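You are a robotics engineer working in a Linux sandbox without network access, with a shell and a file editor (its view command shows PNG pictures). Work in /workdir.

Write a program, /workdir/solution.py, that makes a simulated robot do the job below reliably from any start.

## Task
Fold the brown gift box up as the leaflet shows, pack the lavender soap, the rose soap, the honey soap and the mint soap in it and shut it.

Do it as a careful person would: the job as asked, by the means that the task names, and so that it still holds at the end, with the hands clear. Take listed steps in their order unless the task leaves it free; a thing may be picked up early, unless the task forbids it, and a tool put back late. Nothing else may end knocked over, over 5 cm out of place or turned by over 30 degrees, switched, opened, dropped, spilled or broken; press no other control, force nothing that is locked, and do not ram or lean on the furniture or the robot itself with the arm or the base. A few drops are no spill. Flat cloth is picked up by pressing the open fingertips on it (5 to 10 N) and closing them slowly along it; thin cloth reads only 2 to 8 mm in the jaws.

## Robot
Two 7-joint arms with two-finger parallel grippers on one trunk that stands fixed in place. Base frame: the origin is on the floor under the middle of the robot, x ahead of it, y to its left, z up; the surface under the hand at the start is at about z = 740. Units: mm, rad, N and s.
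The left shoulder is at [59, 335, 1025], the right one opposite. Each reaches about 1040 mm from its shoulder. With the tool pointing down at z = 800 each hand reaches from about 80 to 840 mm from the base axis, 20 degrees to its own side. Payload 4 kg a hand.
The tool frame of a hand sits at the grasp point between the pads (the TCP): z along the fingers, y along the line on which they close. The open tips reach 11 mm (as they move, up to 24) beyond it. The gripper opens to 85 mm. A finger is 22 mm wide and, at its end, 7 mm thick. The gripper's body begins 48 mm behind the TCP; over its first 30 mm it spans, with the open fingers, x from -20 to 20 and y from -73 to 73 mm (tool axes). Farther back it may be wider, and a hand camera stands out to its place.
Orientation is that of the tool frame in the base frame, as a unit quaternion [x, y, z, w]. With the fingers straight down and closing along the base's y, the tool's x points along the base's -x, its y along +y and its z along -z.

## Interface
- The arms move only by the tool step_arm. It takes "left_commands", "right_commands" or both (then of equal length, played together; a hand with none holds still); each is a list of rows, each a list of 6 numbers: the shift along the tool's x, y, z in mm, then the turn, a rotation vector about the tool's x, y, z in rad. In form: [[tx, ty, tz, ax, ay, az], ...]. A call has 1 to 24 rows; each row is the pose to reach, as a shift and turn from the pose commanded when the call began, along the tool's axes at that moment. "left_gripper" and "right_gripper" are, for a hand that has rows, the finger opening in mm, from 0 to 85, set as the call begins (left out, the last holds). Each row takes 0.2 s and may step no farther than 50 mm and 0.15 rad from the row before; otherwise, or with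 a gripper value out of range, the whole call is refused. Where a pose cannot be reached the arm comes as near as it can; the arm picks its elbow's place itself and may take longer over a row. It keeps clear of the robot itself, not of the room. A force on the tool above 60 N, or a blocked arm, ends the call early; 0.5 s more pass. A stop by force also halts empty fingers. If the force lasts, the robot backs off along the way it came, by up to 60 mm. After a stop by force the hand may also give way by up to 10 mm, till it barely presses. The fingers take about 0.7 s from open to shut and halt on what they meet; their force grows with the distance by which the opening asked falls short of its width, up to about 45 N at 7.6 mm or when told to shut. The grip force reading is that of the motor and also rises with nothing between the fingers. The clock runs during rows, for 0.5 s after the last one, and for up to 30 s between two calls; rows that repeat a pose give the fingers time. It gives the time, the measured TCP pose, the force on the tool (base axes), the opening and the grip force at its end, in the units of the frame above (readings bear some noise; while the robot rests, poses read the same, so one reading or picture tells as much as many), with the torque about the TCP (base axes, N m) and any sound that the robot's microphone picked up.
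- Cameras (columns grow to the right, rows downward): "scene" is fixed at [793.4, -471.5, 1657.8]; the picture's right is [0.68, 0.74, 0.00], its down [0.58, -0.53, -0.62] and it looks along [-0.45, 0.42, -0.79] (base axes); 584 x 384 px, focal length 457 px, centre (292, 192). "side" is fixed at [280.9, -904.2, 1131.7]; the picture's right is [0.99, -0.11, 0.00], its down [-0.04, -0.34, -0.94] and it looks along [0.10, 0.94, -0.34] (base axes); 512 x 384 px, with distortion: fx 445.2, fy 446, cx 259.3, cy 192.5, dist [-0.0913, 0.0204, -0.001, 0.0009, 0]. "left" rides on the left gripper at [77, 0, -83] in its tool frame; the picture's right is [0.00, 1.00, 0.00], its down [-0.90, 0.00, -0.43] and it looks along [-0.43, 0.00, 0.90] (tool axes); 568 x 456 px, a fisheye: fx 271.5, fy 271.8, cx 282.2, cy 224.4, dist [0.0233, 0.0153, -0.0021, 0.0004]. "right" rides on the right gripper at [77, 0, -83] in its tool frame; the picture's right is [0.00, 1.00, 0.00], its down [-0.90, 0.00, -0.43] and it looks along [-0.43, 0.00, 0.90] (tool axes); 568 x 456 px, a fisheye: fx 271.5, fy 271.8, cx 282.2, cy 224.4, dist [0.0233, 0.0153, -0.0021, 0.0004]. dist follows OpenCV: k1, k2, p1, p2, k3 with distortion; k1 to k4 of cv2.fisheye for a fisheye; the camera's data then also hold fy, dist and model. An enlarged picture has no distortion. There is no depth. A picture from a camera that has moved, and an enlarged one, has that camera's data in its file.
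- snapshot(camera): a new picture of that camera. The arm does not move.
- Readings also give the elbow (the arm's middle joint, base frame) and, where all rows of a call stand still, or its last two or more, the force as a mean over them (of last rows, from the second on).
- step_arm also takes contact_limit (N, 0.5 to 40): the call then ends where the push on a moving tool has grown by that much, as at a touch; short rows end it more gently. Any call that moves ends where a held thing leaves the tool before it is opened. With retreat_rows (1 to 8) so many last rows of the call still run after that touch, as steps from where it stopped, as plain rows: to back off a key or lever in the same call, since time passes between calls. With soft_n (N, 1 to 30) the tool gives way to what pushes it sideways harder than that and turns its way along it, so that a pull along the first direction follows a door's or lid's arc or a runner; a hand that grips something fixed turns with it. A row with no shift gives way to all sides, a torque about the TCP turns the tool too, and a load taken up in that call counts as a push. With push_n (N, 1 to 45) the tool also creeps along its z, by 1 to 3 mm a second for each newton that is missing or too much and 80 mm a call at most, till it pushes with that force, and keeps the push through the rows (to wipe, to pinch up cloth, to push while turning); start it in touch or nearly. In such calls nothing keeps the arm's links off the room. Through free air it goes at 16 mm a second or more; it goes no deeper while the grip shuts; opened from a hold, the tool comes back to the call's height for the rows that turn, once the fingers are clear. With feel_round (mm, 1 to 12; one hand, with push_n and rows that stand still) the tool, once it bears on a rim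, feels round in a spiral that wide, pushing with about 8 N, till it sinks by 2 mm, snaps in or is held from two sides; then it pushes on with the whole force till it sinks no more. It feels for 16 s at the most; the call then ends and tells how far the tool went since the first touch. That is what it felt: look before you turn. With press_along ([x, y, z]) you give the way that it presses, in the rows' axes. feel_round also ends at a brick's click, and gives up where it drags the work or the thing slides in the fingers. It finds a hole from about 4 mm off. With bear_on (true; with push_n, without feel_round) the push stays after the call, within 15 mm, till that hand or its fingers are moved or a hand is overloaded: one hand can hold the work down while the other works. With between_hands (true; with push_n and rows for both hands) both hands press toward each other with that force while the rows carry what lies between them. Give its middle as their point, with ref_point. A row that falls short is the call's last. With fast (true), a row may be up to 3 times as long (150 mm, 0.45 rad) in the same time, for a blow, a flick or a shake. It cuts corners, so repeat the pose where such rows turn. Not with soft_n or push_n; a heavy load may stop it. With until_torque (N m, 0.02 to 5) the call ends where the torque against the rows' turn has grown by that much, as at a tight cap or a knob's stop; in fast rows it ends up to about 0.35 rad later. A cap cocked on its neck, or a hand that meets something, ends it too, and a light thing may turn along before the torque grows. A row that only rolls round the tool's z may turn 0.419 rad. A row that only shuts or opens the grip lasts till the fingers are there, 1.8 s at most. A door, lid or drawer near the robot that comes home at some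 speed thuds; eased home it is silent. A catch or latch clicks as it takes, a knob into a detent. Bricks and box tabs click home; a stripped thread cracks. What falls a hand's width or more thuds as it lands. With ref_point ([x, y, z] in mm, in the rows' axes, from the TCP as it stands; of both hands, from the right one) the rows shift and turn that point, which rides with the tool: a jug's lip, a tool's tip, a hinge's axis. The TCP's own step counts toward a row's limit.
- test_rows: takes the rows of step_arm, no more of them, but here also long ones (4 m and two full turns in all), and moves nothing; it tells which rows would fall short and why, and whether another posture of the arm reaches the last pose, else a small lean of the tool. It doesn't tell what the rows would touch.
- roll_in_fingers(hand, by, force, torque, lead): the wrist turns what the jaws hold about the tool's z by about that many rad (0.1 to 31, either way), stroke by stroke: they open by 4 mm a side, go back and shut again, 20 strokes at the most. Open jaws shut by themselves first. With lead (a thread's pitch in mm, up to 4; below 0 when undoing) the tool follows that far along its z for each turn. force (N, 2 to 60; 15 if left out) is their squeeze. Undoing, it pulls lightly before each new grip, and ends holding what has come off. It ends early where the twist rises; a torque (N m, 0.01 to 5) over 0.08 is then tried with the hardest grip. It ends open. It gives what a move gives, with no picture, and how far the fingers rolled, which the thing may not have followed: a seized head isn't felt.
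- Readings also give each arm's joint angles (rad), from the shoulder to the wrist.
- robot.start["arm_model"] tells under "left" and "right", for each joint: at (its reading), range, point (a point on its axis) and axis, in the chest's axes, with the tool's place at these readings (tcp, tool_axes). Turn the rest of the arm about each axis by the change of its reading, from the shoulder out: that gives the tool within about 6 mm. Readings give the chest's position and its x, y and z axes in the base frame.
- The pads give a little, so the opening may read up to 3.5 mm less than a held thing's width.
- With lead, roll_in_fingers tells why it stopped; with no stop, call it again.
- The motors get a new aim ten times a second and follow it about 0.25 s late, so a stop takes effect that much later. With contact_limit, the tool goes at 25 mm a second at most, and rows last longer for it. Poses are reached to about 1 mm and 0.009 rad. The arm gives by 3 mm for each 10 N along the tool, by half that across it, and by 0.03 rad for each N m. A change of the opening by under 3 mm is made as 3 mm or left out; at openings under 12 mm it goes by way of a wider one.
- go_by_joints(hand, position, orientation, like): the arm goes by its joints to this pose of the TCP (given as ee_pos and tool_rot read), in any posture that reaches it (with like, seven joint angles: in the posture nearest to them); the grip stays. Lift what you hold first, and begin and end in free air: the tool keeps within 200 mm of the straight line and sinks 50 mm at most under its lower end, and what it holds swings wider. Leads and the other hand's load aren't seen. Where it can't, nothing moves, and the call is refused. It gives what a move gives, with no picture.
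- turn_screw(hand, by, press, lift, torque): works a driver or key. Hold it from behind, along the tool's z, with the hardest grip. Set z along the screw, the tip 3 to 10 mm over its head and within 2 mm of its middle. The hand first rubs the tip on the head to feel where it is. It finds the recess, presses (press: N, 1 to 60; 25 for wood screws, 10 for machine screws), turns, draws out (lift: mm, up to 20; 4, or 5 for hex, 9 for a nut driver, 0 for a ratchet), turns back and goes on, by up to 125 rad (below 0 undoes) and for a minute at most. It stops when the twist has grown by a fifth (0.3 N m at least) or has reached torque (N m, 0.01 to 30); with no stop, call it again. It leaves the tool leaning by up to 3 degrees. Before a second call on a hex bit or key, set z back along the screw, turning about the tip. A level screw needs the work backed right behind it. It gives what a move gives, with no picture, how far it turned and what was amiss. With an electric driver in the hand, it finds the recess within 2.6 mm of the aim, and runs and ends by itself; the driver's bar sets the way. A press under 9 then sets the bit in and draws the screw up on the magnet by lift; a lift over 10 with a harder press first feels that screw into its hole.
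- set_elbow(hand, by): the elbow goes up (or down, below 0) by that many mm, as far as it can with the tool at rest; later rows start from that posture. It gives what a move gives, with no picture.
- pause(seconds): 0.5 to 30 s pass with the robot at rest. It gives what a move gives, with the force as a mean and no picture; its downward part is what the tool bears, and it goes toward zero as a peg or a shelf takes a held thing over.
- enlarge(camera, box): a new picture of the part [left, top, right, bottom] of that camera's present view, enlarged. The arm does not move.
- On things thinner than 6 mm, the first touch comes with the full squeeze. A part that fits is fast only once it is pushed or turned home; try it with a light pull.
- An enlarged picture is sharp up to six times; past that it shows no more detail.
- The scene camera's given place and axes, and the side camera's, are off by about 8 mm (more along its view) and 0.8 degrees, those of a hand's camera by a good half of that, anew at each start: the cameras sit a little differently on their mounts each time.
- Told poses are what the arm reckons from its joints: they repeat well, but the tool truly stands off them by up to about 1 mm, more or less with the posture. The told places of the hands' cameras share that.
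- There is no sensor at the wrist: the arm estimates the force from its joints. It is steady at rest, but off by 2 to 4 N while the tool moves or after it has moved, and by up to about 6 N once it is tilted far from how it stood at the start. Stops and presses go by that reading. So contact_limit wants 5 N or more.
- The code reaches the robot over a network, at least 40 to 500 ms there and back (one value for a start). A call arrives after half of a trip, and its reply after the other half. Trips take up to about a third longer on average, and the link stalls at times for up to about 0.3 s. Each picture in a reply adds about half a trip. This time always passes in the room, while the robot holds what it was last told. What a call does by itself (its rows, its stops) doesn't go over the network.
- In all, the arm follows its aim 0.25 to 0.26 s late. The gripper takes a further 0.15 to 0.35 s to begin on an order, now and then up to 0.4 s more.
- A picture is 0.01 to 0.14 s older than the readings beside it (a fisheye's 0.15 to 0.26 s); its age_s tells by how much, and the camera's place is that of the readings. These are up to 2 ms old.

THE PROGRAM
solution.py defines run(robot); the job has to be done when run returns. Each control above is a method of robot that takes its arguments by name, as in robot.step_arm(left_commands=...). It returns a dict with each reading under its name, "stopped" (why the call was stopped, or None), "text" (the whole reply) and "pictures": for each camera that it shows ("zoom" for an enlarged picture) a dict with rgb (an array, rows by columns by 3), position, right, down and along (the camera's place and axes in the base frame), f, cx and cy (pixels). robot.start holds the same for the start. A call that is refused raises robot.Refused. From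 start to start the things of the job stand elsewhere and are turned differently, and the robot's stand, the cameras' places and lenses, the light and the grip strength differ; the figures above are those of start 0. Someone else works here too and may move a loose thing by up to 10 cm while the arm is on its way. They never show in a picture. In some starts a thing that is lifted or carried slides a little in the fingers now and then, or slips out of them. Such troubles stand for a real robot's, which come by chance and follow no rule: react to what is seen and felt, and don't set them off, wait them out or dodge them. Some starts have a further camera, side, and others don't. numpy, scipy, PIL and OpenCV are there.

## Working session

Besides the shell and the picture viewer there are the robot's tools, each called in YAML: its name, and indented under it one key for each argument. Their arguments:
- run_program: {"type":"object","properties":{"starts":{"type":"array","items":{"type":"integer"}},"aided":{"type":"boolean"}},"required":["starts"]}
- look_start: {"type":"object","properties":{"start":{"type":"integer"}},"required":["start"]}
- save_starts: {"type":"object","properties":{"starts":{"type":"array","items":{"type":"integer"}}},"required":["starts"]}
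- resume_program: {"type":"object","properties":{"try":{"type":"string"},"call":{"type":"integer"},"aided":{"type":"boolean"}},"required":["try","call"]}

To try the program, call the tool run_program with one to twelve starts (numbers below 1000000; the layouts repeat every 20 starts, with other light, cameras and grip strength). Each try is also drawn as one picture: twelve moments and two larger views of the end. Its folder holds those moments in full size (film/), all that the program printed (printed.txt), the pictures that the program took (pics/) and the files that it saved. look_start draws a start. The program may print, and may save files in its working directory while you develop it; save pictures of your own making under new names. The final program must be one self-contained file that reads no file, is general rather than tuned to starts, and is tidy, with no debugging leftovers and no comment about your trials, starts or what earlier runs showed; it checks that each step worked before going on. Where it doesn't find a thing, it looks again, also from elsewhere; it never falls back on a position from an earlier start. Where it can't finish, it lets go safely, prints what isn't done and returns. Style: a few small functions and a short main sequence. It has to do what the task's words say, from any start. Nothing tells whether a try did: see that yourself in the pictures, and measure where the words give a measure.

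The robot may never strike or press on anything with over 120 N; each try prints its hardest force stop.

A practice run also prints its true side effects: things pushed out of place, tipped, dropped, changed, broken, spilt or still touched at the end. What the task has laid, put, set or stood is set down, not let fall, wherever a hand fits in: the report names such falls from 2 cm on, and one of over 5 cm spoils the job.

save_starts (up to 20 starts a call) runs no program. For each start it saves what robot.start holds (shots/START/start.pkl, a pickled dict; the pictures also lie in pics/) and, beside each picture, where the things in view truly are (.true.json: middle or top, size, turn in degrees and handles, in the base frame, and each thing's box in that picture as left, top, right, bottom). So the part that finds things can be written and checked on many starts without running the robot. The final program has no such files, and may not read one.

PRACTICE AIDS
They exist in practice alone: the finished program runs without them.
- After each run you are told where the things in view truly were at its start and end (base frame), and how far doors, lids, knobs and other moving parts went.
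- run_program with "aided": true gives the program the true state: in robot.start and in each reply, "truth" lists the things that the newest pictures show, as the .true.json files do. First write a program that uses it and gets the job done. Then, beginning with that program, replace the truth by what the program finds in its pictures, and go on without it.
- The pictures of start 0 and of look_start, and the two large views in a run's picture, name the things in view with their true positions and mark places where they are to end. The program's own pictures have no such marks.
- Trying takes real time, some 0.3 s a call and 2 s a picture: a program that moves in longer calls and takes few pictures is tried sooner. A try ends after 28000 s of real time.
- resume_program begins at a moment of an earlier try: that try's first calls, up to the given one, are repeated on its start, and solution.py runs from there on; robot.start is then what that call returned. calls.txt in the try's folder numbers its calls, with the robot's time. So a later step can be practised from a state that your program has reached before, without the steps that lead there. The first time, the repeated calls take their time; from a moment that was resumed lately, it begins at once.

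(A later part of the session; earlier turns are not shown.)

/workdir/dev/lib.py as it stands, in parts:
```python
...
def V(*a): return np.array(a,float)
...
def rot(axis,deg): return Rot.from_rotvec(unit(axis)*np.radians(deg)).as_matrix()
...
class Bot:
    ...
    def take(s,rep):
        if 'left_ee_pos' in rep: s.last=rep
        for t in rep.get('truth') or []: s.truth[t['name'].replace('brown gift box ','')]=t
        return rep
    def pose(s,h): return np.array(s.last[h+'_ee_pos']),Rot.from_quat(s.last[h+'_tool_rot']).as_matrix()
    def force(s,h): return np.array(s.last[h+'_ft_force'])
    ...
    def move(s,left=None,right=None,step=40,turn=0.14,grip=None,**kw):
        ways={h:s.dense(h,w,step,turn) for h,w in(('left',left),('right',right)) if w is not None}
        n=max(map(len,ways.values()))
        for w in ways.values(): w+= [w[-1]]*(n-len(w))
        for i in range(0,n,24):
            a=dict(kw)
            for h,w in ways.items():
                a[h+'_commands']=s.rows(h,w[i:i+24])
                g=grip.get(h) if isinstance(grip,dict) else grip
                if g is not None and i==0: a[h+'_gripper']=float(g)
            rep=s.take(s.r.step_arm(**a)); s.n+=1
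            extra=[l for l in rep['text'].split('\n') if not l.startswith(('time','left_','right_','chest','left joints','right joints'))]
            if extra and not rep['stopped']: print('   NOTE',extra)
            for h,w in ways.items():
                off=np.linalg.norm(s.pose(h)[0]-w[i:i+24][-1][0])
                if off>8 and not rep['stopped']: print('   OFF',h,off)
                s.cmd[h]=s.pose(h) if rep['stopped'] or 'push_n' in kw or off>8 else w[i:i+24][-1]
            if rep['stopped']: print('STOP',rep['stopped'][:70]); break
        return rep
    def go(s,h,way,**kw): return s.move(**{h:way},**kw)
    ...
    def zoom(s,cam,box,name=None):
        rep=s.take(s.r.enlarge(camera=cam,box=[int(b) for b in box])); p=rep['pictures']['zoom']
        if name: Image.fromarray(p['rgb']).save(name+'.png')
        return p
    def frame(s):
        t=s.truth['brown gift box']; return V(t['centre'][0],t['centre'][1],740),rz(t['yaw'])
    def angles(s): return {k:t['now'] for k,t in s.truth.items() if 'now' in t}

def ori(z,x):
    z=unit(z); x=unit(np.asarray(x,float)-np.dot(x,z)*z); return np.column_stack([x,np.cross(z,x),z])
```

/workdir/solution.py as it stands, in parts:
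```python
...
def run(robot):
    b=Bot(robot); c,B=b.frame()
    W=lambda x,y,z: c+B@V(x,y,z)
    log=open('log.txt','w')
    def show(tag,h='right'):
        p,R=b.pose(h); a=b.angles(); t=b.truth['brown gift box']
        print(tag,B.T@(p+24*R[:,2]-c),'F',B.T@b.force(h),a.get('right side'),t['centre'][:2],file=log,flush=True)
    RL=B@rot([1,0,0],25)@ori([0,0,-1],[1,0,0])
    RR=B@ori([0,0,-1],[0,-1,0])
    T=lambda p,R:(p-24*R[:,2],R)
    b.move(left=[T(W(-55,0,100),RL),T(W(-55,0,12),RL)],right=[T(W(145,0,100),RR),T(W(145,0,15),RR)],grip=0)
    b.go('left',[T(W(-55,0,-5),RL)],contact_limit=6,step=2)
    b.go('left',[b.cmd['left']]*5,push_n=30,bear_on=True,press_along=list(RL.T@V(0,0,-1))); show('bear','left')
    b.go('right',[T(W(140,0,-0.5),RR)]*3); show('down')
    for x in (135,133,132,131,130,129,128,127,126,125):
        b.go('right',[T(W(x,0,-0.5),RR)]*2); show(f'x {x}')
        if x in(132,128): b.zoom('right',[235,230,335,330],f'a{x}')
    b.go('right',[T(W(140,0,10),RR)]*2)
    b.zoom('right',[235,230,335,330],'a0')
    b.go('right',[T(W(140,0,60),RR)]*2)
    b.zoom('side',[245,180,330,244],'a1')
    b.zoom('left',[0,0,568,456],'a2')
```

View /workdir/pics/t.png

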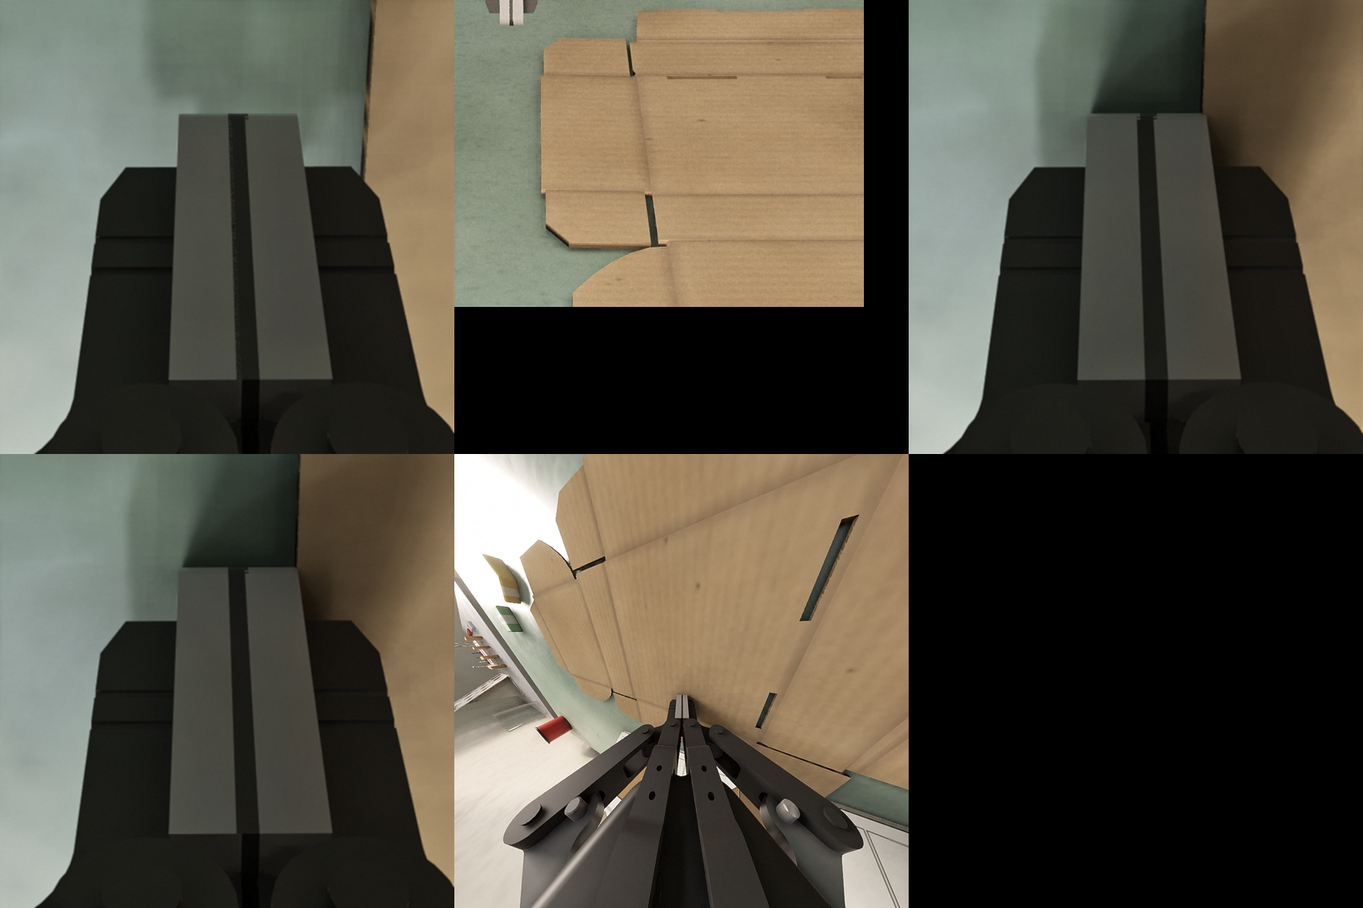

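```bash
cd /workdir; cat > dev/e2.py <<'EOF'
def run(robot):
    b=Bot(robot); c,B=b.frame()
    W=lambda x,y,z: c+B@V(x,y,z)
    def show(tag,h='right'):
        p,R=b.pose(h); a=b.angles(); t=b.truth['brown gift box']
        print(tag,B.T@(p+24*R[:,2]-c),'F',B.T@b.force(h),a.get('right side'),t['centre'][:2],t['yaw'])
    RL=B@rot([1,0,0],25)@ori([0,0,-1],[1,0,0])
    RR=B@ori([0,0,-1],[0,-1,0])
    T=lambda p,R:(p-24*R[:,2],R)
    b.move(left=[T(W(-55,0,100),RL),T(W(-55,0,12),RL)],right=[T(W(145,0,100),RR),T(W(145,0,15),RR)],grip=0)
    b.go('left',[T(W(-55,0,-5),RL)],contact_limit=6,step=2)
    b.go('left',[b.cmd['left']]*5,push_n=20,bear_on=True,press_along=list(RL.T@V(0,0,-1))); show('bear','left')
    b.go('right',[T(W(140,0,-0.5),RR)]*3); show('down')
    arc=lambda a,r: T(W(76.5+r*np.cos(np.radians(a))+6,0,-0.5+51*np.sin(np.radians(a))-max(0,a-45)/4),RR)
    b.go('right',[arc(0,43)]*2,step=3); show('0')
    for a in (4,8,15,20,30,45,60,75,90):
        b.go('right',[arc(a,43)]*2,step=3); show(f'a {a}')
        if a==30: b.zoom('side',[245,170,330,234],'a0')
    b.zoom('side',[245,170,330,234],'a1')
    b.go('right',[T(W(140,0,50),RR)]*2,step=5); show('rel')
    b.take(robot.pause(seconds=5)); show('5s')
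    b.take(robot.pause(seconds=30)); show('35s')
    b.zoom('side',[245,170,330,234],'a2')
EOF
cat dev/lib.py dev/e2.py > solution.py
```

```text
(no output)
```

run_program:
  starts: [0]
  aided: true

```text
start 0: the program ran to its end; ended at 65 s after 20 calls; force stops 0; side effects: gift box is still touched; picture: runs/008_start0/film.png
truly, at the start (base frame, mm): brown gift box middle [520.0, 71.0, 741.0], turned 173.0 degrees; lavender soap middle [348.0, 447.0, 749.0], turned -146.0 degrees; brown gift box inside top [520.0, 69.0, 743.0], turned 173.0 degrees; rose soap middle [494.0, 432.0, 749.0], turned -138.0 degrees; honey soap middle [382.0, -273.0, 749.0], turned -62.0 degrees; mint soap middle [422.0, -401.0, 749.0], turned 173.0 degrees; brown gift box lid middle [496.0, -137.0, 741.0], turned to 0.0 degrees (shut 90.0, open 0.0); brown gift box left lid wing middle [586.0, -151.0, 741.0], turned to 0.0 degrees (shut 90.0, open 0.0); brown gift box back wall middle [507.0, -35.0, 741.0], turned to -0.0 degrees (shut 90.0, open 0.0); brown gift box left back ear middle [609.0, -47.0, 741.0], turned to 0.0 degrees (shut 90.0, open 0.0); brown gift box lid flap middle [484.0, -233.0, 741.0], turned to 0.0 degrees (shut 90.0, open 0.0); brown gift box right lid wing middle [404.0, -129.0, 741.0], turned to 0.0 degrees (shut 90.0, open 0.0); brown gift box inner wall middle [539.0, 235.0, 741.0], turned to 0.0 degrees (shut 90.0, open 0.0); brown gift box wall top middle [535.0, 206.0, 741.0], turned to -0.0 degrees (shut 90.0, open 0.0); brown gift box right back ear middle [406.0, -23.0, 741.0], turned to 0.0 degrees (shut 90.0, open 0.0); brown gift box front wall middle [532.0, 178.0, 741.0], turned to -0.0 degrees (shut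 90.0, open 0.0)
truly, at the end (base frame, mm): brown gift box middle [524.0, 70.0, 741.0], turned 174.0 degrees; lavender soap middle [348.0, 447.0, 749.0], turned -146.0 degrees; brown gift box inside top [524.0, 68.0, 743.0], turned 174.0 degrees; rose soap middle [494.0, 432.0, 749.0], turned -138.0 degrees; honey soap middle [382.0, -273.0, 749.0], turned -62.0 degrees; mint soap middle [422.0, -401.0, 749.0], turned 173.0 degrees; brown gift box left side middle [625.0, 58.0, 742.0], turned to 0.1 degrees (shut 90.0, open 0.0); brown gift box right side middle [422.0, 81.0, 742.0], turned to 0.0 degrees (shut 90.0, open 0.0); brown gift box left front ear middle [637.0, 165.0, 742.0], turned to 0.1 degrees (shut 90.0, open 0.0); brown gift box front wall middle [536.0, 176.0, 742.0], turned to 0.0 degrees (shut 90.0, open 0.0); brown gift box left back ear middle [613.0, -48.0, 742.0], turned to 0.0 degrees (shut 90.0, open 0.0); brown gift box back wall middle [512.0, -37.0, 742.0], turned to 0.0 degrees (shut 90.0, open 0.0); brown gift box right front ear middle [434.0, 188.0, 742.0], turned to 0.0 degrees (shut 90.0, open 0.0); brown gift box right back ear middle [411.0, -25.0, 742.0], turned to 0.0 degrees (shut 90.0, open 0.0); brown gift box wall top middle [539.0, 205.0, 742.0], turned to -0.0 degrees (shut 90.0, open 0.0); brown gift box inner wall middle [542.0, 233.0, 742.0], turned to -0.0 degrees (shut 90.0, open 0.0)
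truly, parts that move: brown gift box lid turns from 90 (shut) to 0 (open) degrees: 0 at the start, 0 to 0 on the way, 0 at the end; brown gift box left lid wing turns from 90 (shut) to 0 (open) degrees: 0 at the start, 0 to 0 on the way, 0 at the end; brown gift box back wall turns from 90 (shut) to 0 (open) degrees: -0 at the start, -0 to -0 on the way, 0 at the end; brown gift box left back ear turns from 90 (shut) to 0 (open) degrees: 0 at the start, 0 to 0 on the way, 0 at the end; brown gift box lid flap turns from 90 (shut) to 0 (open) degrees: 0 at the start, 0 to 0 on the way, 0 at the end; brown gift box right lid wing turns from 90 (shut) to 0 (open) degrees: 0 at the start, 0 to 0 on the way, 0 at the end; brown gift box inner wall turns from 90 (shut) to 0 (open) degrees: 0 at the start, 0 to 0 on the way, -0 at the end; brown gift box wall top turns from 90 (shut) to 0 (open) degrees: -0 at the start, -0 to -0 on the way, -0 at the end
STOP stopped in row 8 (left hand): the force on the tool changed by as much
bear [-55.3   0.3   2.5] F [ 6.5 -3.5 20.7] 0.0 [520.0, 71.0] 173.0
down [140.    0.7   0.1] F [ 0.4 -1.7 -0.4] 0.0 [520.0, 71.0] 173.0
0 [129.7   0.2   0. ] F [ 5.9 -1.2  1.4] -0.0 [523.0, 70.0] 173.0
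a 4 [129.1   0.5   2. ] F [ 5.6  0.3 -0.9] 2.1 [524.0, 70.0] 173.0
a 8 [129.1   0.5   4.5] F [ 3.8  0.1 -0.8] 5.2 [524.0, 70.0] 174.0
a 15 [123.4   0.4  13. ] F [ 0.7 -2.5  0.2] 0.0 [524.0, 70.0] 174.0
a 20 [122.3  -0.1  17.4] F [ 1.2 -1.5 -0.6] 0.0 [524.0, 70.0] 174.0
a 30 [119.3   0.6  24.9] F [-0.9 -2.  -1.1] 0.0 [524.0, 70.0] 174.0
a 45 [112.3   0.   36.4] F [ 1.  -0.7 -1. ] 0.0 [524.0, 70.0] 174.0
a 60 [103.6   0.5  40.1] F [ 0.6 -1.8  0. ] 0.0 [524.0, 70.0] 174.0
a 75 [93.   0.5 41.3] F [ 0.8 -0.6 -0.7] 0.0 [524.0, 70.0] 174.0
a 90 [82.1  0.1 38.9] F [ 0.7 -0.4 -0.6] 0.0 [524.0, 70.0] 174.0
rel [140.    0.5  50.8] F [-0.3 -0.2 -0.6] 0.0 [524.0, 70.0] 174.0
5s [139.8   0.5  50.6] F [-0.1 -0.3 -0.7] 0.0 [524.0, 70.0] 174.0
35s [139.8   0.5  50.6] F [-0.1 -0.4 -0.6] 0.0 [524.0, 70.0] 174.0
```

```bash
cd /workdir; cat >> dev/lib.py <<'EOF'
def tipz(g): return -33+np.sqrt(57.5**2-(g/2-5.5)**2)
EOF
cat > dev/e2.py <<'EOF'
def run(robot):
    b=Bot(robot); c,B=b.frame()
    W=lambda x,y,z: c+B@V(x,y,z)
    RL=B@rot([1,0,0],25)@ori([0,0,-1],[1,0,0])
    RR=B@rot([0,1,0],8)@ori([0,0,-1],[0,-1,0])
    q=V(0,42.5*np.sign(RR[:,1]@B[:,0]),11)
    def show(tag,h='right'):
        p,R=b.pose(h); a=b.angles(); t=b.truth['brown gift box']
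        print(tag,B.T@(p+R@q-c),'F',B.T@b.force(h),a.get('right side'),t['centre'][:2],t['yaw'])
    T=lambda p,R:(p-24*R[:,2],R)
    Q=lambda p,R:(p-R@q,R)
    b.move(left=[T(W(-55,0,100),RL),T(W(-55,0,12),RL)],right=[Q(W(145,0,100),RR),Q(W(145,0,15),RR)],grip=dict(left=0,right=85))
    b.go('left',[T(W(-55,0,-5),RL)],contact_limit=6,step=2)
    b.go('left',[b.cmd['left']]*5,push_n=20,bear_on=True,press_along=list(RL.T@V(0,0,-1)))
    b.go('right',[Q(W(135,0,0),RR)]*3); show('down')
    arc=lambda a,r: Q(W(76.5+r*np.cos(np.radians(a)),0,51*np.sin(np.radians(a))-max(0,a-45)/4),RR)
    b.go('right',[arc(0,43)]*2,step=3); show('0')
    for a in (4,8,12,16,20,30,45,60,75,90):
        b.go('right',[arc(a,43)]*2,step=3); show(f'a {a}')
        if a==30: b.zoom('side',[245,170,330,234],'a0')
    b.zoom('side',[245,170,330,234],'a1')
    b.go('right',[Q(W(130,0,50),RR)]*2,step=5); show('rel')
    b.take(robot.pause(seconds=5)); show('5s')
    b.take(robot.pause(seconds=30)); show('35s')
    b.zoom('side',[245,170,330,234],'a2')
EOF
cat dev/lib.py dev/e2.py > solution.py
```

```text
(no output)
```

run_program:
  starts: [0]
  aided: true

```text
start 0: the program ran to its end; ended at 66 s after 21 calls; force stops 0; side effects: gift box is still touched; picture: runs/009_start0/film.png
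truly, at the start (base frame, mm): brown gift box middle [520.0, 71.0, 741.0], turned 173.0 degrees; lavender soap middle [348.0, 447.0, 749.0], turned -146.0 degrees; brown gift box inside top [520.0, 69.0, 743.0], turned 173.0 degrees; rose soap middle [494.0, 432.0, 749.0], turned -138.0 degrees; honey soap middle [382.0, -273.0, 749.0], turned -62.0 degrees; mint soap middle [422.0, -401.0, 749.0], turned 173.0 degrees; brown gift box lid middle [496.0, -137.0, 741.0], turned to 0.0 degrees (shut 90.0, open 0.0); brown gift box left lid wing middle [586.0, -151.0, 741.0], turned to 0.0 degrees (shut 90.0, open 0.0); brown gift box back wall middle [507.0, -35.0, 741.0], turned to -0.0 degrees (shut 90.0, open 0.0); brown gift box left back ear middle [609.0, -47.0, 741.0], turned to 0.0 degrees (shut 90.0, open 0.0); brown gift box lid flap middle [484.0, -233.0, 741.0], turned to 0.0 degrees (shut 90.0, open 0.0); brown gift box right lid wing middle [404.0, -129.0, 741.0], turned to 0.0 degrees (shut 90.0, open 0.0); brown gift box inner wall middle [539.0, 235.0, 741.0], turned to 0.0 degrees (shut 90.0, open 0.0); brown gift box wall top middle [535.0, 206.0, 741.0], turned to -0.0 degrees (shut 90.0, open 0.0); brown gift box right back ear middle [406.0, -23.0, 741.0], turned to 0.0 degrees (shut 90.0, open 0.0); brown gift box front wall middle [532.0, 178.0, 741.0], turned to -0.0 degrees (shut 90.0, open 0.0)
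truly, at the end (base frame, mm): brown gift box middle [524.0, 70.0, 741.0], turned 173.0 degrees; lavender soap middle [348.0, 447.0, 749.0], turned -146.0 degrees; brown gift box inside top [523.0, 69.0, 743.0], turned 173.0 degrees; rose soap middle [494.0, 432.0, 749.0], turned -138.0 degrees; honey soap middle [382.0, -273.0, 749.0], turned -62.0 degrees; mint soap middle [422.0, -401.0, 749.0], turned 173.0 degrees; brown gift box left side middle [625.0, 58.0, 742.0], turned to 0.2 degrees (shut 90.0, open 0.0); brown gift box right side middle [422.0, 82.0, 742.0], turned to 0.0 degrees (shut 90.0, open 0.0); brown gift box left front ear middle [637.0, 165.0, 742.0], turned to 0.1 degrees (shut 90.0, open 0.0); brown gift box front wall middle [536.0, 177.0, 742.0], turned to 0.0 degrees (shut 90.0, open 0.0); brown gift box right front ear middle [435.0, 189.0, 742.0], turned to 0.0 degrees (shut 90.0, open 0.0); brown gift box right back ear middle [410.0, -24.0, 742.0], turned to 0.0 degrees (shut 90.0, open 0.0); brown gift box left back ear middle [612.0, -48.0, 742.0], turned to 0.0 degrees (shut 90.0, open 0.0); brown gift box back wall middle [511.0, -36.0, 742.0], turned to 0.0 degrees (shut 90.0, open 0.0); brown gift box wall top middle [539.0, 205.0, 742.0], turned to -0.0 degrees (shut 90.0, open 0.0); brown gift box inner wall middle [543.0, 234.0, 742.0], turned to -0.0 degrees (shut 90.0, open 0.0)
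truly, parts that move: brown gift box lid turns from 90 (shut) to 0 (open) degrees: 0 at the start, 0 to 0 on the way, 0 at the end; brown gift box left lid wing turns from 90 (shut) to 0 (open) degrees: 0 at the start, 0 to 0 on the way, 0 at the end; brown gift box back wall turns from 90 (shut) to 0 (open) degrees: -0 at the start, -0 to 0.1 on the way, 0 at the end; brown gift box left back ear turns from 90 (shut) to 0 (open) degrees: 0 at the start, 0 to 0 on the way, 0 at the end; brown gift box lid flap turns from 90 (shut) to 0 (open) degrees: 0 at the start, 0 to 0 on the way, 0 at the end; brown gift box right lid wing turns from 90 (shut) to 0 (open) degrees: 0 at the start, 0 to 0 on the way, 0 at the end; brown gift box inner wall turns from 90 (shut) to 0 (open) degrees: 0 at the start, 0 to 0 on the way, -0 at the end; brown gift box wall top turns from 90 (shut) to 0 (open) degrees: -0 at the start, -0 to -0 on the way, -0 at the end
STOP stopped in row 8 (left hand): the force on the tool changed by as much
down [134.8  -0.1   0.6] F [-0.2 -3.1  1.4] 0.0 [520.0, 71.0] 173.0
0 [124.1   0.1   0.4] F [ 6.5 -1.1  2.2] -0.0 [522.0, 71.0] 173.0
a 4 [123.8   0.2   1.5] F [ 5.7 -1.8 -0.5] 1.0 [523.0, 71.0] 173.0
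a 8 [123.6   0.6   4.7] F [ 3.8 -3.7 -2.4] 4.8 [523.0, 71.0] 173.0
a 12 [122.9   0.9   8.1] F [ 4.3 -2.7 -3.4] 8.4 [523.0, 70.0] 173.0
a 16 [122.    0.8  11. ] F [ 6.5 -1.1 -3.2] 10.5 [523.0, 70.0] 173.0
a 20 [116.9  -0.1  17.5] F [-0.6 -2.5 -1.6] 0.0 [523.0, 70.0] 173.0
a 30 [113.7  -0.   25.1] F [ 0.2 -1.5  0. ] 0.0 [523.0, 70.0] 173.0
a 45 [107.1   0.2  35.7] F [-0.2 -2.2 -0.6] 0.0 [523.0, 70.0] 173.0
a 60 [98.  -0.4 40.5] F [-0.6 -1.1 -1.1] 0.0 [523.0, 70.0] 173.0
a 75 [88.4 -0.  41.5] F [ 0.3 -3.  -1.4] 0.0 [523.0, 70.0] 173.0
a 90 [76.5 -0.2 40.5] F [ 0.8 -2.3 -0.9] 0.0 [523.0, 70.0] 173.0
rel [129.9   0.   49.9] F [-0.1 -1.2 -2.7] 0.0 [523.0, 70.0] 173.0
5s [129.9   0.   49.9] F [-0.2 -1.1 -2.7] 0.0 [523.0, 70.0] 173.0
35s [129.9   0.   49.9] F [-0.1 -1.3 -2.5] 0.0 [524.0, 70.0] 173.0
```

```bash
cd /workdir; python3 - <<'EOF'
s=open('dev/e2.py').read()
s=s.replace("push_n=20","push_n=30").replace("""    b.go('right',[arc(0,43)]*2,step=3); show('0')
    for a in (4,8,12,16,20,30,45,60,75,90):
        b.go('right',[arc(a,43)]*2,step=3); show(f'a {a}')
""","""    b.go('right',[arc(0,34)]*2,step=3); show('0')
    for a in (12,20,30,45,60,75,90):
        b.go('right',[arc(a,34 if a<25 else 40)]*1,step=4); show(f'a {a}')
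""")
open('dev/e2.py','w').write(s)
EOF
cat dev/lib.py dev/e2.py > solution.py
```

```text
(no output)
```

run_program:
  starts: [0]
  aided: true

```text
start 0: the program ran to its end; ended at 61 s after 18 calls; force stops 0; side effects: gift box is still touched; picture: runs/010_start0/film.png
truly, at the start (base frame, mm): brown gift box middle [520.0, 71.0, 741.0], turned 173.0 degrees; lavender soap middle [348.0, 447.0, 749.0], turned -146.0 degrees; brown gift box inside top [520.0, 69.0, 743.0], turned 173.0 degrees; rose soap middle [494.0, 432.0, 749.0], turned -138.0 degrees; honey soap middle [382.0, -273.0, 749.0], turned -62.0 degrees; mint soap middle [422.0, -401.0, 749.0], turned 173.0 degrees; brown gift box lid middle [496.0, -137.0, 741.0], turned to 0.0 degrees (shut 90.0, open 0.0); brown gift box left lid wing middle [586.0, -151.0, 741.0], turned to 0.0 degrees (shut 90.0, open 0.0); brown gift box back wall middle [507.0, -35.0, 741.0], turned to -0.0 degrees (shut 90.0, open 0.0); brown gift box left back ear middle [609.0, -47.0, 741.0], turned to 0.0 degrees (shut 90.0, open 0.0); brown gift box lid flap middle [484.0, -233.0, 741.0], turned to 0.0 degrees (shut 90.0, open 0.0); brown gift box right lid wing middle [404.0, -129.0, 741.0], turned to 0.0 degrees (shut 90.0, open 0.0); brown gift box inner wall middle [539.0, 235.0, 741.0], turned to 0.0 degrees (shut 90.0, open 0.0); brown gift box wall top middle [535.0, 206.0, 741.0], turned to -0.0 degrees (shut 90.0, open 0.0); brown gift box right back ear middle [406.0, -23.0, 741.0], turned to 0.0 degrees (shut 90.0, open 0.0); brown gift box front wall middle [532.0, 178.0, 741.0], turned to -0.0 degrees (shut 90.0, open 0.0)
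truly, at the end (base frame, mm): brown gift box middle [532.0, 69.0, 741.0], turned 174.0 degrees; lavender soap middle [348.0, 447.0, 749.0], turned -146.0 degrees; brown gift box inside top [532.0, 67.0, 743.0], turned 174.0 degrees; rose soap middle [494.0, 432.0, 749.0], turned -138.0 degrees; honey soap middle [382.0, -273.0, 749.0], turned -62.0 degrees; mint soap middle [422.0, -401.0, 749.0], turned 173.0 degrees; brown gift box left side middle [633.0, 58.0, 742.0], turned to 0.2 degrees (shut 90.0, open 0.0); brown gift box right side middle [430.0, 80.0, 744.0], turned to 5.0 degrees (shut 90.0, open 0.0); brown gift box left front ear middle [645.0, 165.0, 742.0], turned to 0.9 degrees (shut 90.0, open 0.0); brown gift box front wall middle [544.0, 176.0, 742.0], turned to 0.0 degrees (shut 90.0, open 0.0); brown gift box right front ear middle [442.0, 187.0, 744.0], turned to 0.0 degrees (shut 90.0, open 0.0); brown gift box right back ear middle [419.0, -26.0, 744.0], turned to 0.0 degrees (shut 90.0, open 0.0); brown gift box left back ear middle [621.0, -48.0, 742.0], turned to 0.0 degrees (shut 90.0, open 0.0); brown gift box back wall middle [520.0, -38.0, 741.0], turned to 0.0 degrees (shut 90.0, open 0.0); brown gift box wall top middle [547.0, 204.0, 742.0], turned to -0.0 degrees (shut 90.0, open 0.0); brown gift box inner wall middle [550.0, 233.0, 742.0], turned to -0.0 degrees (shut 90.0, open 0.0)
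truly, parts that move: brown gift box lid turns from 90 (shut) to 0 (open) degrees: 0 at the start, 0 to 0 on the way, 0 at the end; brown gift box left lid wing turns from 90 (shut) to 0 (open) degrees: 0 at the start, 0 to 0 on the way, 0 at the end; brown gift box back wall turns from 90 (shut) to 0 (open) degrees: -0 at the start, -0 to -0 on the way, 0 at the end; brown gift box left back ear turns from 90 (shut) to 0 (open) degrees: 0 at the start, 0 to 0 on the way, 0 at the end; brown gift box lid flap turns from 90 (shut) to 0 (open) degrees: 0 at the start, 0 to 0 on the way, 0 at the end; brown gift box right lid wing turns from 90 (shut) to 0 (open) degrees: 0 at the start, 0 to 0 on the way, 0 at the end; brown gift box inner wall turns from 90 (shut) to 0 (open) degrees: 0 at the start, 0 to 0 on the way, -0 at the end; brown gift box wall top turns from 90 (shut) to 0 (open) degrees: -0 at the start, -0 to -0 on the way, -0 at the end
STOP stopped in row 8 (left hand): the force on the tool changed by as much
down [134.9  -1.    0.7] F [-0.7 -2.8  1.1] 0.0 [520.0, 71.0] 173.0
   OFF right 8.922512669875589
0 [119.6  -0.1   0.2] F [11.5  0.1  3.3] -0.0 [527.0, 70.0] 173.0
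a 12 [112.8   1.    7.5] F [12.8 -0.8 -1.4] 7.8 [533.0, 69.0] 174.0
a 20 [111.1   0.6  14.9] F [14.2 -3.1 -0.8] 16.5 [533.0, 69.0] 174.0
   OFF right 8.629447482472154
a 30 [102.2   0.3  24.9] F [ 0.4 -0.9 -1. ] 5.0 [533.0, 69.0] 174.0
a 45 [105.   -0.3  37.1] F [-1.4 -1.6 -1.6] 5.0 [533.0, 69.0] 174.0
a 60 [96.4 -0.  41.4] F [ 0.3 -0.6 -0.2] 5.0 [533.0, 69.0] 174.0
a 75 [86.9 -0.2 42.6] F [ 1.2 -0.9 -1.3] 5.0 [533.0, 69.0] 174.0
a 90 [76.6  0.4 40.6] F [-0.2 -1.8  0.1] 5.0 [533.0, 69.0] 174.0
rel [129.8  -0.2  50.9] F [-0.3 -3.1 -1.1] 5.0 [533.0, 69.0] 174.0
5s [130.   -0.1  50.9] F [-0.2 -3.2 -1.2] 5.0 [532.0, 69.0] 174.0
35s [130.   -0.1  50.9] F [-0.2 -3.3 -1.1] 5.0 [532.0, 69.0] 174.0
```

```bash
cd /workdir; python3 - <<'EOF'
s=open('dev/lib.py').read()
s=s.replace("if off>8 and not rep['stopped']: print('   OFF',h,off)","if off>20 and not rep['stopped']: print('   OFF',h,off)").replace("or off>8 else","or off>20 or 'short' in ' '.join(extra) else")
open('dev/lib.py','w').write(s)
EOF
cat > dev/e2.py <<'EOF'
def run(robot):
    b=Bot(robot); c,B=b.frame()
    W=lambda x,y,z: c+B@V(x,y,z)
    RL=B@rot([1,0,0],25)@ori([0,0,-1],[1,0,0])
    RR=B@rot([0,1,0],5)@ori([0,0,-1],[0,-1,0])
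    q=V(0,42.5*np.sign(RR[:,1]@B[:,0]),11)
    def show(tag,h='right'):
        p,R=b.pose(h); a=b.angles(); t=b.truth['brown gift box']
        print(tag,B.T@(p+R@q-c),'F',B.T@b.force(h),a.get('right side'),t['centre'],t['yaw'])
    T=lambda p,R:(p-24*R[:,2],R)
    Q=lambda p,R:(p-R@q,R)
    b.move(left=[T(W(-25,0,100),RL),T(W(-25,0,12),RL)],right=[Q(W(145,0,100),RR),Q(W(145,0,15),RR)],grip=dict(left=0,right=85))
    b.go('left',[T(W(-25,0,-5),RL)],contact_limit=6,step=2)
    b.go('left',[b.cmd['left']]*5,push_n=40,bear_on=True,press_along=list(RL.T@V(0,0,-1)))
    b.go('right',[Q(W(135,0,0),RR)]*3); show('down')
    arc=lambda a,r,dz=0: Q(W(76.5+51*np.cos(np.radians(a))-r,0,51*np.sin(np.radians(a))-dz),RR)
    b.go('right',[arc(0,17)]*2,step=3); show('0')
    for a in (12,20,30,40):
        b.go('right',[arc(a,17,2)],step=4); show(f'a {a}')
    b.zoom('side',[245,170,330,234],'a0')
    b.go('right',[Q(W(135,0,25),RR)]*2,step=5); show('rel')
    c,B=b.frame()
    RR=B@ori([0,0,-1],[0,-1,0]); q=V(0,-6*np.sign(RR[:,1]@B[:,0]),24)
    b.go('right',[Q(W(150,0,80),RR)]*3,grip=0)
    b.go('right',[Q(W(135,0,4),RR)])
    for a in (45,60,90,105,115,125):
        t=np.radians(a)
        b.go('right',[Q(W(76.5+(42*np.cos(t) if a>50 else 30)+1.5,0,1.5+42*np.sin(t) if a>50 else 25),RR)],step=4); show(f'a {a}')
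        if a>=90:
            p=b.cmd['right']; b.go('right',[(p[0]+B@V(30,0,0),RR)]*2,step=8); show('  rel')
    b.take(robot.pause(seconds=30)); show('30s')
    b.zoom('side',[245,170,330,234],'a2')
EOF
cat dev/lib.py dev/e2.py > solution.py
```

```text
(no output)
```

run_program:
  starts: [0]
  aided: true

```text
start 0: the program ran to its end; ended at 73 s after 25 calls; force stops 0; side effects: gift box is still touched; picture: runs/011_start0/film.png
truly, at the start (base frame, mm): brown gift box middle [520.0, 71.0, 741.0], turned 173.0 degrees; lavender soap middle [348.0, 447.0, 749.0], turned -146.0 degrees; brown gift box inside top [520.0, 69.0, 743.0], turned 173.0 degrees; rose soap middle [494.0, 432.0, 749.0], turned -138.0 degrees; honey soap middle [382.0, -273.0, 749.0], turned -62.0 degrees; mint soap middle [422.0, -401.0, 749.0], turned 173.0 degrees; brown gift box lid middle [496.0, -137.0, 741.0], turned to 0.0 degrees (shut 90.0, open 0.0); brown gift box left lid wing middle [586.0, -151.0, 741.0], turned to 0.0 degrees (shut 90.0, open 0.0); brown gift box back wall middle [507.0, -35.0, 741.0], turned to -0.0 degrees (shut 90.0, open 0.0); brown gift box left back ear middle [609.0, -47.0, 741.0], turned to 0.0 degrees (shut 90.0, open 0.0); brown gift box lid flap middle [484.0, -233.0, 741.0], turned to 0.0 degrees (shut 90.0, open 0.0); brown gift box right lid wing middle [404.0, -129.0, 741.0], turned to 0.0 degrees (shut 90.0, open 0.0); brown gift box inner wall middle [539.0, 235.0, 741.0], turned to 0.0 degrees (shut 90.0, open 0.0); brown gift box wall top middle [535.0, 206.0, 741.0], turned to -0.0 degrees (shut 90.0, open 0.0); brown gift box right back ear middle [406.0, -23.0, 741.0], turned to 0.0 degrees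 (shut 90.0, open 0.0); brown gift box front wall middle [532.0, 178.0, 741.0], turned to -0.0 degrees (shut 90.0, open 0.0)
truly, at the end (base frame, mm): brown gift box middle [528.0, 69.0, 741.0], turned 174.0 degrees; lavender soap middle [348.0, 447.0, 749.0], turned -146.0 degrees; brown gift box inside top [528.0, 67.0, 743.0], turned 174.0 degrees; rose soap middle [494.0, 432.0, 749.0], turned -138.0 degrees; honey soap middle [382.0, -273.0, 749.0], turned -62.0 degrees; mint soap middle [422.0, -401.0, 749.0], turned 173.0 degrees; brown gift box right side middle [433.0, 80.0, 759.0], turned to 42.1 degrees (shut 90.0, open 0.0); brown gift box left side middle [629.0, 58.0, 742.0], turned to 0.1 degrees (shut 90.0, open 0.0); brown gift box front wall middle [540.0, 176.0, 742.0], turned to 0.0 degrees (shut 90.0, open 0.0); brown gift box right back ear middle [421.0, -26.0, 759.0], turned to 0.0 degrees (shut 90.0, open 0.0); brown gift box right front ear middle [445.0, 187.0, 759.0], turned to 0.0 degrees (shut 90.0, open 0.0); brown gift box back wall middle [516.0, -38.0, 741.0], turned to 0.0 degrees (shut 90.0, open 0.0); brown gift box left front ear middle [641.0, 165.0, 742.0], turned to 0.9 degrees (shut 90.0, open 0.0); brown gift box wall top middle [543.0, 204.0, 742.0], turned to -0.0 degrees (shut 90.0, open 0.0); brown gift box left back ear middle [617.0, -48.0, 742.0], turned to 0.0 degrees (shut 90.0, open 0.0); brown gift box inner wall middle [546.0, 233.0, 742.0], turned to -0.0 degrees (shut 90.0, open 0.0)
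truly, parts that move: brown gift box lid turns from 90 (shut) to 0 (open) degrees: 0 at the start, 0 to 0 on the way, 0 at the end; brown gift box left lid wing turns from 90 (shut) to 0 (open) degrees: 0 at the start, 0 to 0 on the way, 0 at the end; brown gift box back wall turns from 90 (shut) to 0 (open) degrees: -0 at the start, -0 to -0 on the way, 0 at the end; brown gift box left back ear turns from 90 (shut) to 0 (open) degrees: 0 at the start, 0 to 0 on the way, 0 at the end; brown gift box lid flap turns from 90 (shut) to 0 (open) degrees: 0 at the start, 0 to 0 on the way, 0 at the end; brown gift box right lid wing turns from 90 (shut) to 0 (open) degrees: 0 at the start, 0 to 0 on the way, 0 at the end; brown gift box inner wall turns from 90 (shut) to 0 (open) degrees: 0 at the start, 0 to 0 on the way, -0 at the end; brown gift box wall top turns from 90 (shut) to 0 (open) degrees: -0 at the start, -0 to -0 on the way, -0 at the end
STOP stopped in row 8 (left hand): the force on the tool changed by as much
down [135.1   0.5   0.4] F [-0.4 -3.   0.2] 0.0 [520.0, 71.0, 741.0] 173.0
0 [121.1   0.5   0.5] F [12.5  1.3  4.1] -0.0 [525.0, 70.0, 741.0] 173.0
a 12 [119.    1.    6.5] F [ 9.5 -0.4 -2.8] 7.1 [527.0, 70.0, 741.0] 174.0
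a 20 [117.8   1.2  12.7] F [11.9  0.7 -1.8] 14.0 [527.0, 70.0, 741.0] 174.0
a 30 [113.7   1.1  22.5] F [11.7  0.9  0.7] 25.9 [527.0, 70.0, 741.0] 174.0
a 40 [107.6   1.1  31.8] F [11.9  3.   2. ] 38.5 [528.0, 69.0, 741.0] 174.0
rel [135.3   0.1  25.4] F [-1.2 -1.1  0.6] 15.0 [528.0, 69.0, 741.0] 174.0
a 45 [120.7  -0.   28. ] F [16.3  3.1  8. ] 39.0 [528.0, 69.0, 741.0] 174.0
a 60 [103.5  -0.1  41.2] F [6.7 1.8 4.7] 63.3 [528.0, 69.0, 741.0] 174.0
a 90 [80.2 -0.8 46.5] F [ 4.5 -0.3  4. ] 87.4 [528.0, 69.0, 741.0] 174.0
  rel [108.7   0.4  44.1] F [-0.3 -2.2 -2.6] 42.1 [528.0, 69.0, 741.0] 174.0
a 105 [67.4  0.2 42.7] F [ 0.3 -1.1 -0.5] 42.1 [528.0, 69.0, 741.0] 174.0
  rel [97.6 -0.3 42.4] F [-0.8 -1.5 -2.8] 42.1 [528.0, 69.0, 741.0] 174.0
a 115 [60.9  0.6 39.2] F [-0.4 -1.4 -1.9] 42.1 [528.0, 69.0, 741.0] 174.0
  rel [90.7  0.1 39.7] F [-0.3 -0.6 -0.2] 42.1 [528.0, 69.0, 741.0] 174.0
a 125 [55.8 -1.1 36.2] F [ 3.2 -4.5 -0.4] 42.1 [528.0, 69.0, 741.0] 174.0
  rel [84.   0.  35.8] F [-0.8 -2.6  1.5] 42.1 [528.0, 69.0, 741.0] 174.0
30s [84.6  0.1 36. ] F [-1.2 -2.8  1.9] 42.1 [528.0, 69.0, 741.0] 174.0
```

```bash
cd /workdir; cat > dev/e4.py <<'EOF'
def run(robot):
    b=Bot(robot); c,B=b.frame()
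    W=lambda x,y,z: c+B@V(x,y,z)
    RR=B@rot([1,0,0],-15)@ori([0,0,-1],[0,-1,0]); q=V(0,-6*np.sign(RR[:,1]@B[:,0]),24)
    def show(tag,h='right'):
        p,R=b.pose(h); a=b.angles(); t=b.truth['brown gift box']
        print(tag,B.T@(p+R@q-c),'F',B.T@b.force(h),a.get('right side'),t['centre'],t['yaw'])
    Q=lambda p,R:(p-R@q,R)
    Y=45
    def arc(a):
        t=np.radians(a)
        if a<90: return Q(W(76.5+51*np.cos(t)+1.5,Y,51*np.sin(t)-10*a/90),RR)
        return Q(W(76.5+41*np.cos(t)+1.5*np.sin(t),Y,1.5+41*np.sin(t)-1.5*np.cos(t)+3),RR)
    b.go('right',[Q(W(140,Y,60),RR),Q(W(130,Y,25),RR)])
    for top,hold in ((90,0),(90,20),(120,0),(150,0),(165,0),(175,0),(185,0),(185,20)):
        b.go('right',[arc(a) for a in list(range(45,top,10))+[top]],step=10)
        if hold: b.take(robot.pause(seconds=hold))
        show(f'a {top}')
        b.go('right',[arc(a) for a in list(range(45,top,15))[::-1]]+[Q(W(130,Y,25),RR)],step=20); show('  rel')
    b.take(robot.pause(seconds=30)); show('30s')
    b.zoom('side',[245,170,330,234],'a2')
EOF
cat dev/lib.py dev/e4.py > solution.py; cat runs/011_start0/calls.txt | tr '\n' ';'
```

```text
1 3.8 s step_arm;2 6.0 s step_arm;3 7.6 s step_arm;4 8.8 s step_arm;5 11.5 s step_arm;6 12.7 s step_arm;7 13.7 s step_arm;8 15.0 s step_arm;9 16.2 s step_arm;10 16.4 s enlarge;11 18.9 s step_arm;12 20.7 s step_arm;13 21.9 s step_arm;14 24.4 s step_arm;15 25.8 s step_arm;16 27.6 s step_arm;17 29.3 s step_arm;18 32.1 s step_arm;19 33.8 s step_arm;20 36.4 s step_arm;21 38.0 s step_arm;22 40.7 s step_arm;23 42.3 s step_arm;24 73.0 s pause;25 73.1 s enlarge;
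```

resume_program:
  try: "011_start0"
  call: 17
  aided: true

```text
start 0: the program ran to its end; ended at 146 s after 21 calls; force stops 0; side effects: gift box is still touched; picture: runs/012_start0/film.png
truly, at the start (base frame, mm): brown gift box middle [520.0, 71.0, 741.0], turned 173.0 degrees; lavender soap middle [348.0, 447.0, 749.0], turned -146.0 degrees; brown gift box inside top [520.0, 69.0, 743.0], turned 173.0 degrees; rose soap middle [494.0, 432.0, 749.0], turned -138.0 degrees; honey soap middle [382.0, -273.0, 749.0], turned -62.0 degrees; mint soap middle [422.0, -401.0, 749.0], turned 173.0 degrees; brown gift box lid middle [496.0, -137.0, 741.0], turned to 0.0 degrees (shut 90.0, open 0.0); brown gift box left lid wing middle [586.0, -151.0, 741.0], turned to 0.0 degrees (shut 90.0, open 0.0); brown gift box back wall middle [507.0, -35.0, 741.0], turned to -0.0 degrees (shut 90.0, open 0.0); brown gift box left back ear middle [609.0, -47.0, 741.0], turned to 0.0 degrees (shut 90.0, open 0.0); brown gift box lid flap middle [484.0, -233.0, 741.0], turned to 0.0 degrees (shut 90.0, open 0.0); brown gift box right lid wing middle [404.0, -129.0, 741.0], turned to 0.0 degrees (shut 90.0, open 0.0); brown gift box inner wall middle [539.0, 235.0, 741.0], turned to 0.0 degrees (shut 90.0, open 0.0); brown gift box wall top middle [535.0, 206.0, 741.0], turned to -0.0 degrees (shut 90.0, open 0.0); brown gift box right back ear middle [406.0, -23.0, 741.0], turned to 0.0 degrees (shut 90.0, open 0.0); brown gift box front wall middle [532.0, 178.0, 741.0], turned to -0.0 degrees (shut 90.0, open 0.0)
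truly, at the end (base frame, mm): brown gift box middle [529.0, 69.0, 741.0], turned 174.0 degrees; lavender soap middle [348.0, 447.0, 749.0], turned -146.0 degrees; brown gift box inside top [529.0, 67.0, 743.0], turned 174.0 degrees; rose soap middle [494.0, 432.0, 749.0], turned -138.0 degrees; honey soap middle [382.0, -273.0, 749.0], turned -62.0 degrees; mint soap middle [422.0, -401.0, 749.0], turned 173.0 degrees; brown gift box right back ear middle [426.0, -19.0, 769.0], turned to -45.2 degrees (shut 90.0, open 0.0); brown gift box left side middle [631.0, 58.0, 742.0], turned to 0.1 degrees (shut 90.0, open 0.0); brown gift box right side middle [456.0, 76.0, 767.0], turned to 96.8 degrees (shut 90.0, open 0.0); brown gift box front wall middle [540.0, 176.0, 742.0], turned to 0.0 degrees (shut 90.0, open 0.0); brown gift box back wall middle [518.0, -38.0, 741.0], turned to 0.0 degrees (shut 90.0, open 0.0); brown gift box left front ear middle [642.0, 165.0, 742.0], turned to 0.7 degrees (shut 90.0, open 0.0); brown gift box wall top middle [543.0, 204.0, 742.0], turned to -0.0 degrees (shut 90.0, open 0.0); brown gift box left back ear middle [620.0, -48.0, 742.0], turned to 0.0 degrees (shut 90.0, open 0.0); brown gift box right front ear middle [446.0, 177.0, 769.0], turned to -45.2 degrees (shut 90.0, open 0.0); brown gift box inner wall middle [546.0, 233.0, 742.0], turned to -0.0 degrees (shut 90.0, open 0.0)
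truly, parts that move: brown gift box lid turns from 90 (shut) to 0 (open) degrees: 0 at the start, 0 to 0 on the way, 0 at the end; brown gift box left lid wing turns from 90 (shut) to 0 (open) degrees: 0 at the start, 0 to 0 on the way, 0 at the end; brown gift box back wall turns from 90 (shut) to 0 (open) degrees: -0 at the start, -0 to -0 on the way, 0 at the end; brown gift box left back ear turns from 90 (shut) to 0 (open) degrees: 0 at the start, 0 to 0 on the way, 0 at the end; brown gift box lid flap turns from 90 (shut) to 0 (open) degrees: 0 at the start, 0 to 0 on the way, 0 at the end; brown gift box right lid wing turns from 90 (shut) to 0 (open) degrees: 0 at the start, 0 to 0 on the way, 0 at the end; brown gift box inner wall turns from 90 (shut) to 0 (open) degrees: 0 at the start, 0 to 0 on the way, -0 at the end; brown gift box wall top turns from 90 (shut) to 0 (open) degrees: -0 at the start, -0 to -0 on the way, -0 at the end
a 90 [80.  45.  43.1] F [ 4.5 -2.9 -3.9] 95.8 [528.0, 69.0, 741.0] 174.0
  rel [130.3  45.3  24.7] F [ 0.1 -0.8 -1.4] 46.7 [528.0, 69.0, 741.0] 174.0
a 90 [78.4 45.2 44.4] F [ 1.9 -0.3 -1.8] 96.7 [528.0, 69.0, 741.0] 174.0
  rel [129.4  45.2  24.2] F [ 0.  -1.4  0.1] 56.3 [528.0, 69.0, 741.0] 174.0
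a 120 [58.4 45.2 40. ] F [ 5.5  1.  -0.2] 119.9 [528.0, 69.0, 741.0] 174.0
  rel [129.7  45.8  24.2] F [-0.8 -0.5 -0.1] 61.5 [528.0, 69.0, 741.0] 174.0
a 150 [44.1 45.3 29.6] F [8.  1.6 7.2] 140.3 [528.0, 69.0, 741.0] 174.0
  rel [130.   45.   24.1] F [ 0.2 -0.7 -0.4] 70.8 [528.0, 69.0, 741.0] 174.0
a 165 [41.1 45.  25.9] F [10.3  6.1 20.7] 146.1 [528.0, 69.0, 741.0] 174.0
  rel [128.8  45.5  23.7] F [-0.8 -1.1 -0.7] 77.0 [528.0, 69.0, 741.0] 174.0
a 175 [39.1 45.  22.4] F [11.3  4.  22.9] 152.3 [528.0, 69.0, 741.0] 174.0
  rel [128.5  45.2  24. ] F [ 0.3 -1.6 -1.4] 83.2 [528.0, 69.0, 741.0] 174.0
a 185 [36.7 44.8 16.6] F [10.2  8.  28. ] 161.6 [529.0, 69.0, 741.0] 174.0
  rel [129.2  45.3  24.2] F [-0.4 -2.  -1.4] 88.4 [529.0, 69.0, 741.0] 174.0
a 185 [35.6 44.5 16.6] F [ 9.5  4.5 28.9] 161.6 [529.0, 69.0, 741.0] 174.0
  rel [129.4  45.   23.9] F [-0.9 -1.3 -2.2] 96.8 [529.0, 69.0, 741.0] 174.0
30s [129.3  44.8  23.8] F [-0.9 -1.3 -2.2] 96.8 [529.0, 69.0, 741.0] 174.0
```

```bash
cd /workdir; ls runs/012_start0/film; python3 -c "
from PIL import Image
im=Image.open('runs/012_start0/film.png'); print(im.size)"
```

```text
00_0s.png
01_6s.png
02_19s.png
03_24s.png
04_31s.png
05_57s.png
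06_63s.png
07_75s.png
08_81s.png
09_88s.png
10_146s.png
11_146s.png
(1280, 1000)
```

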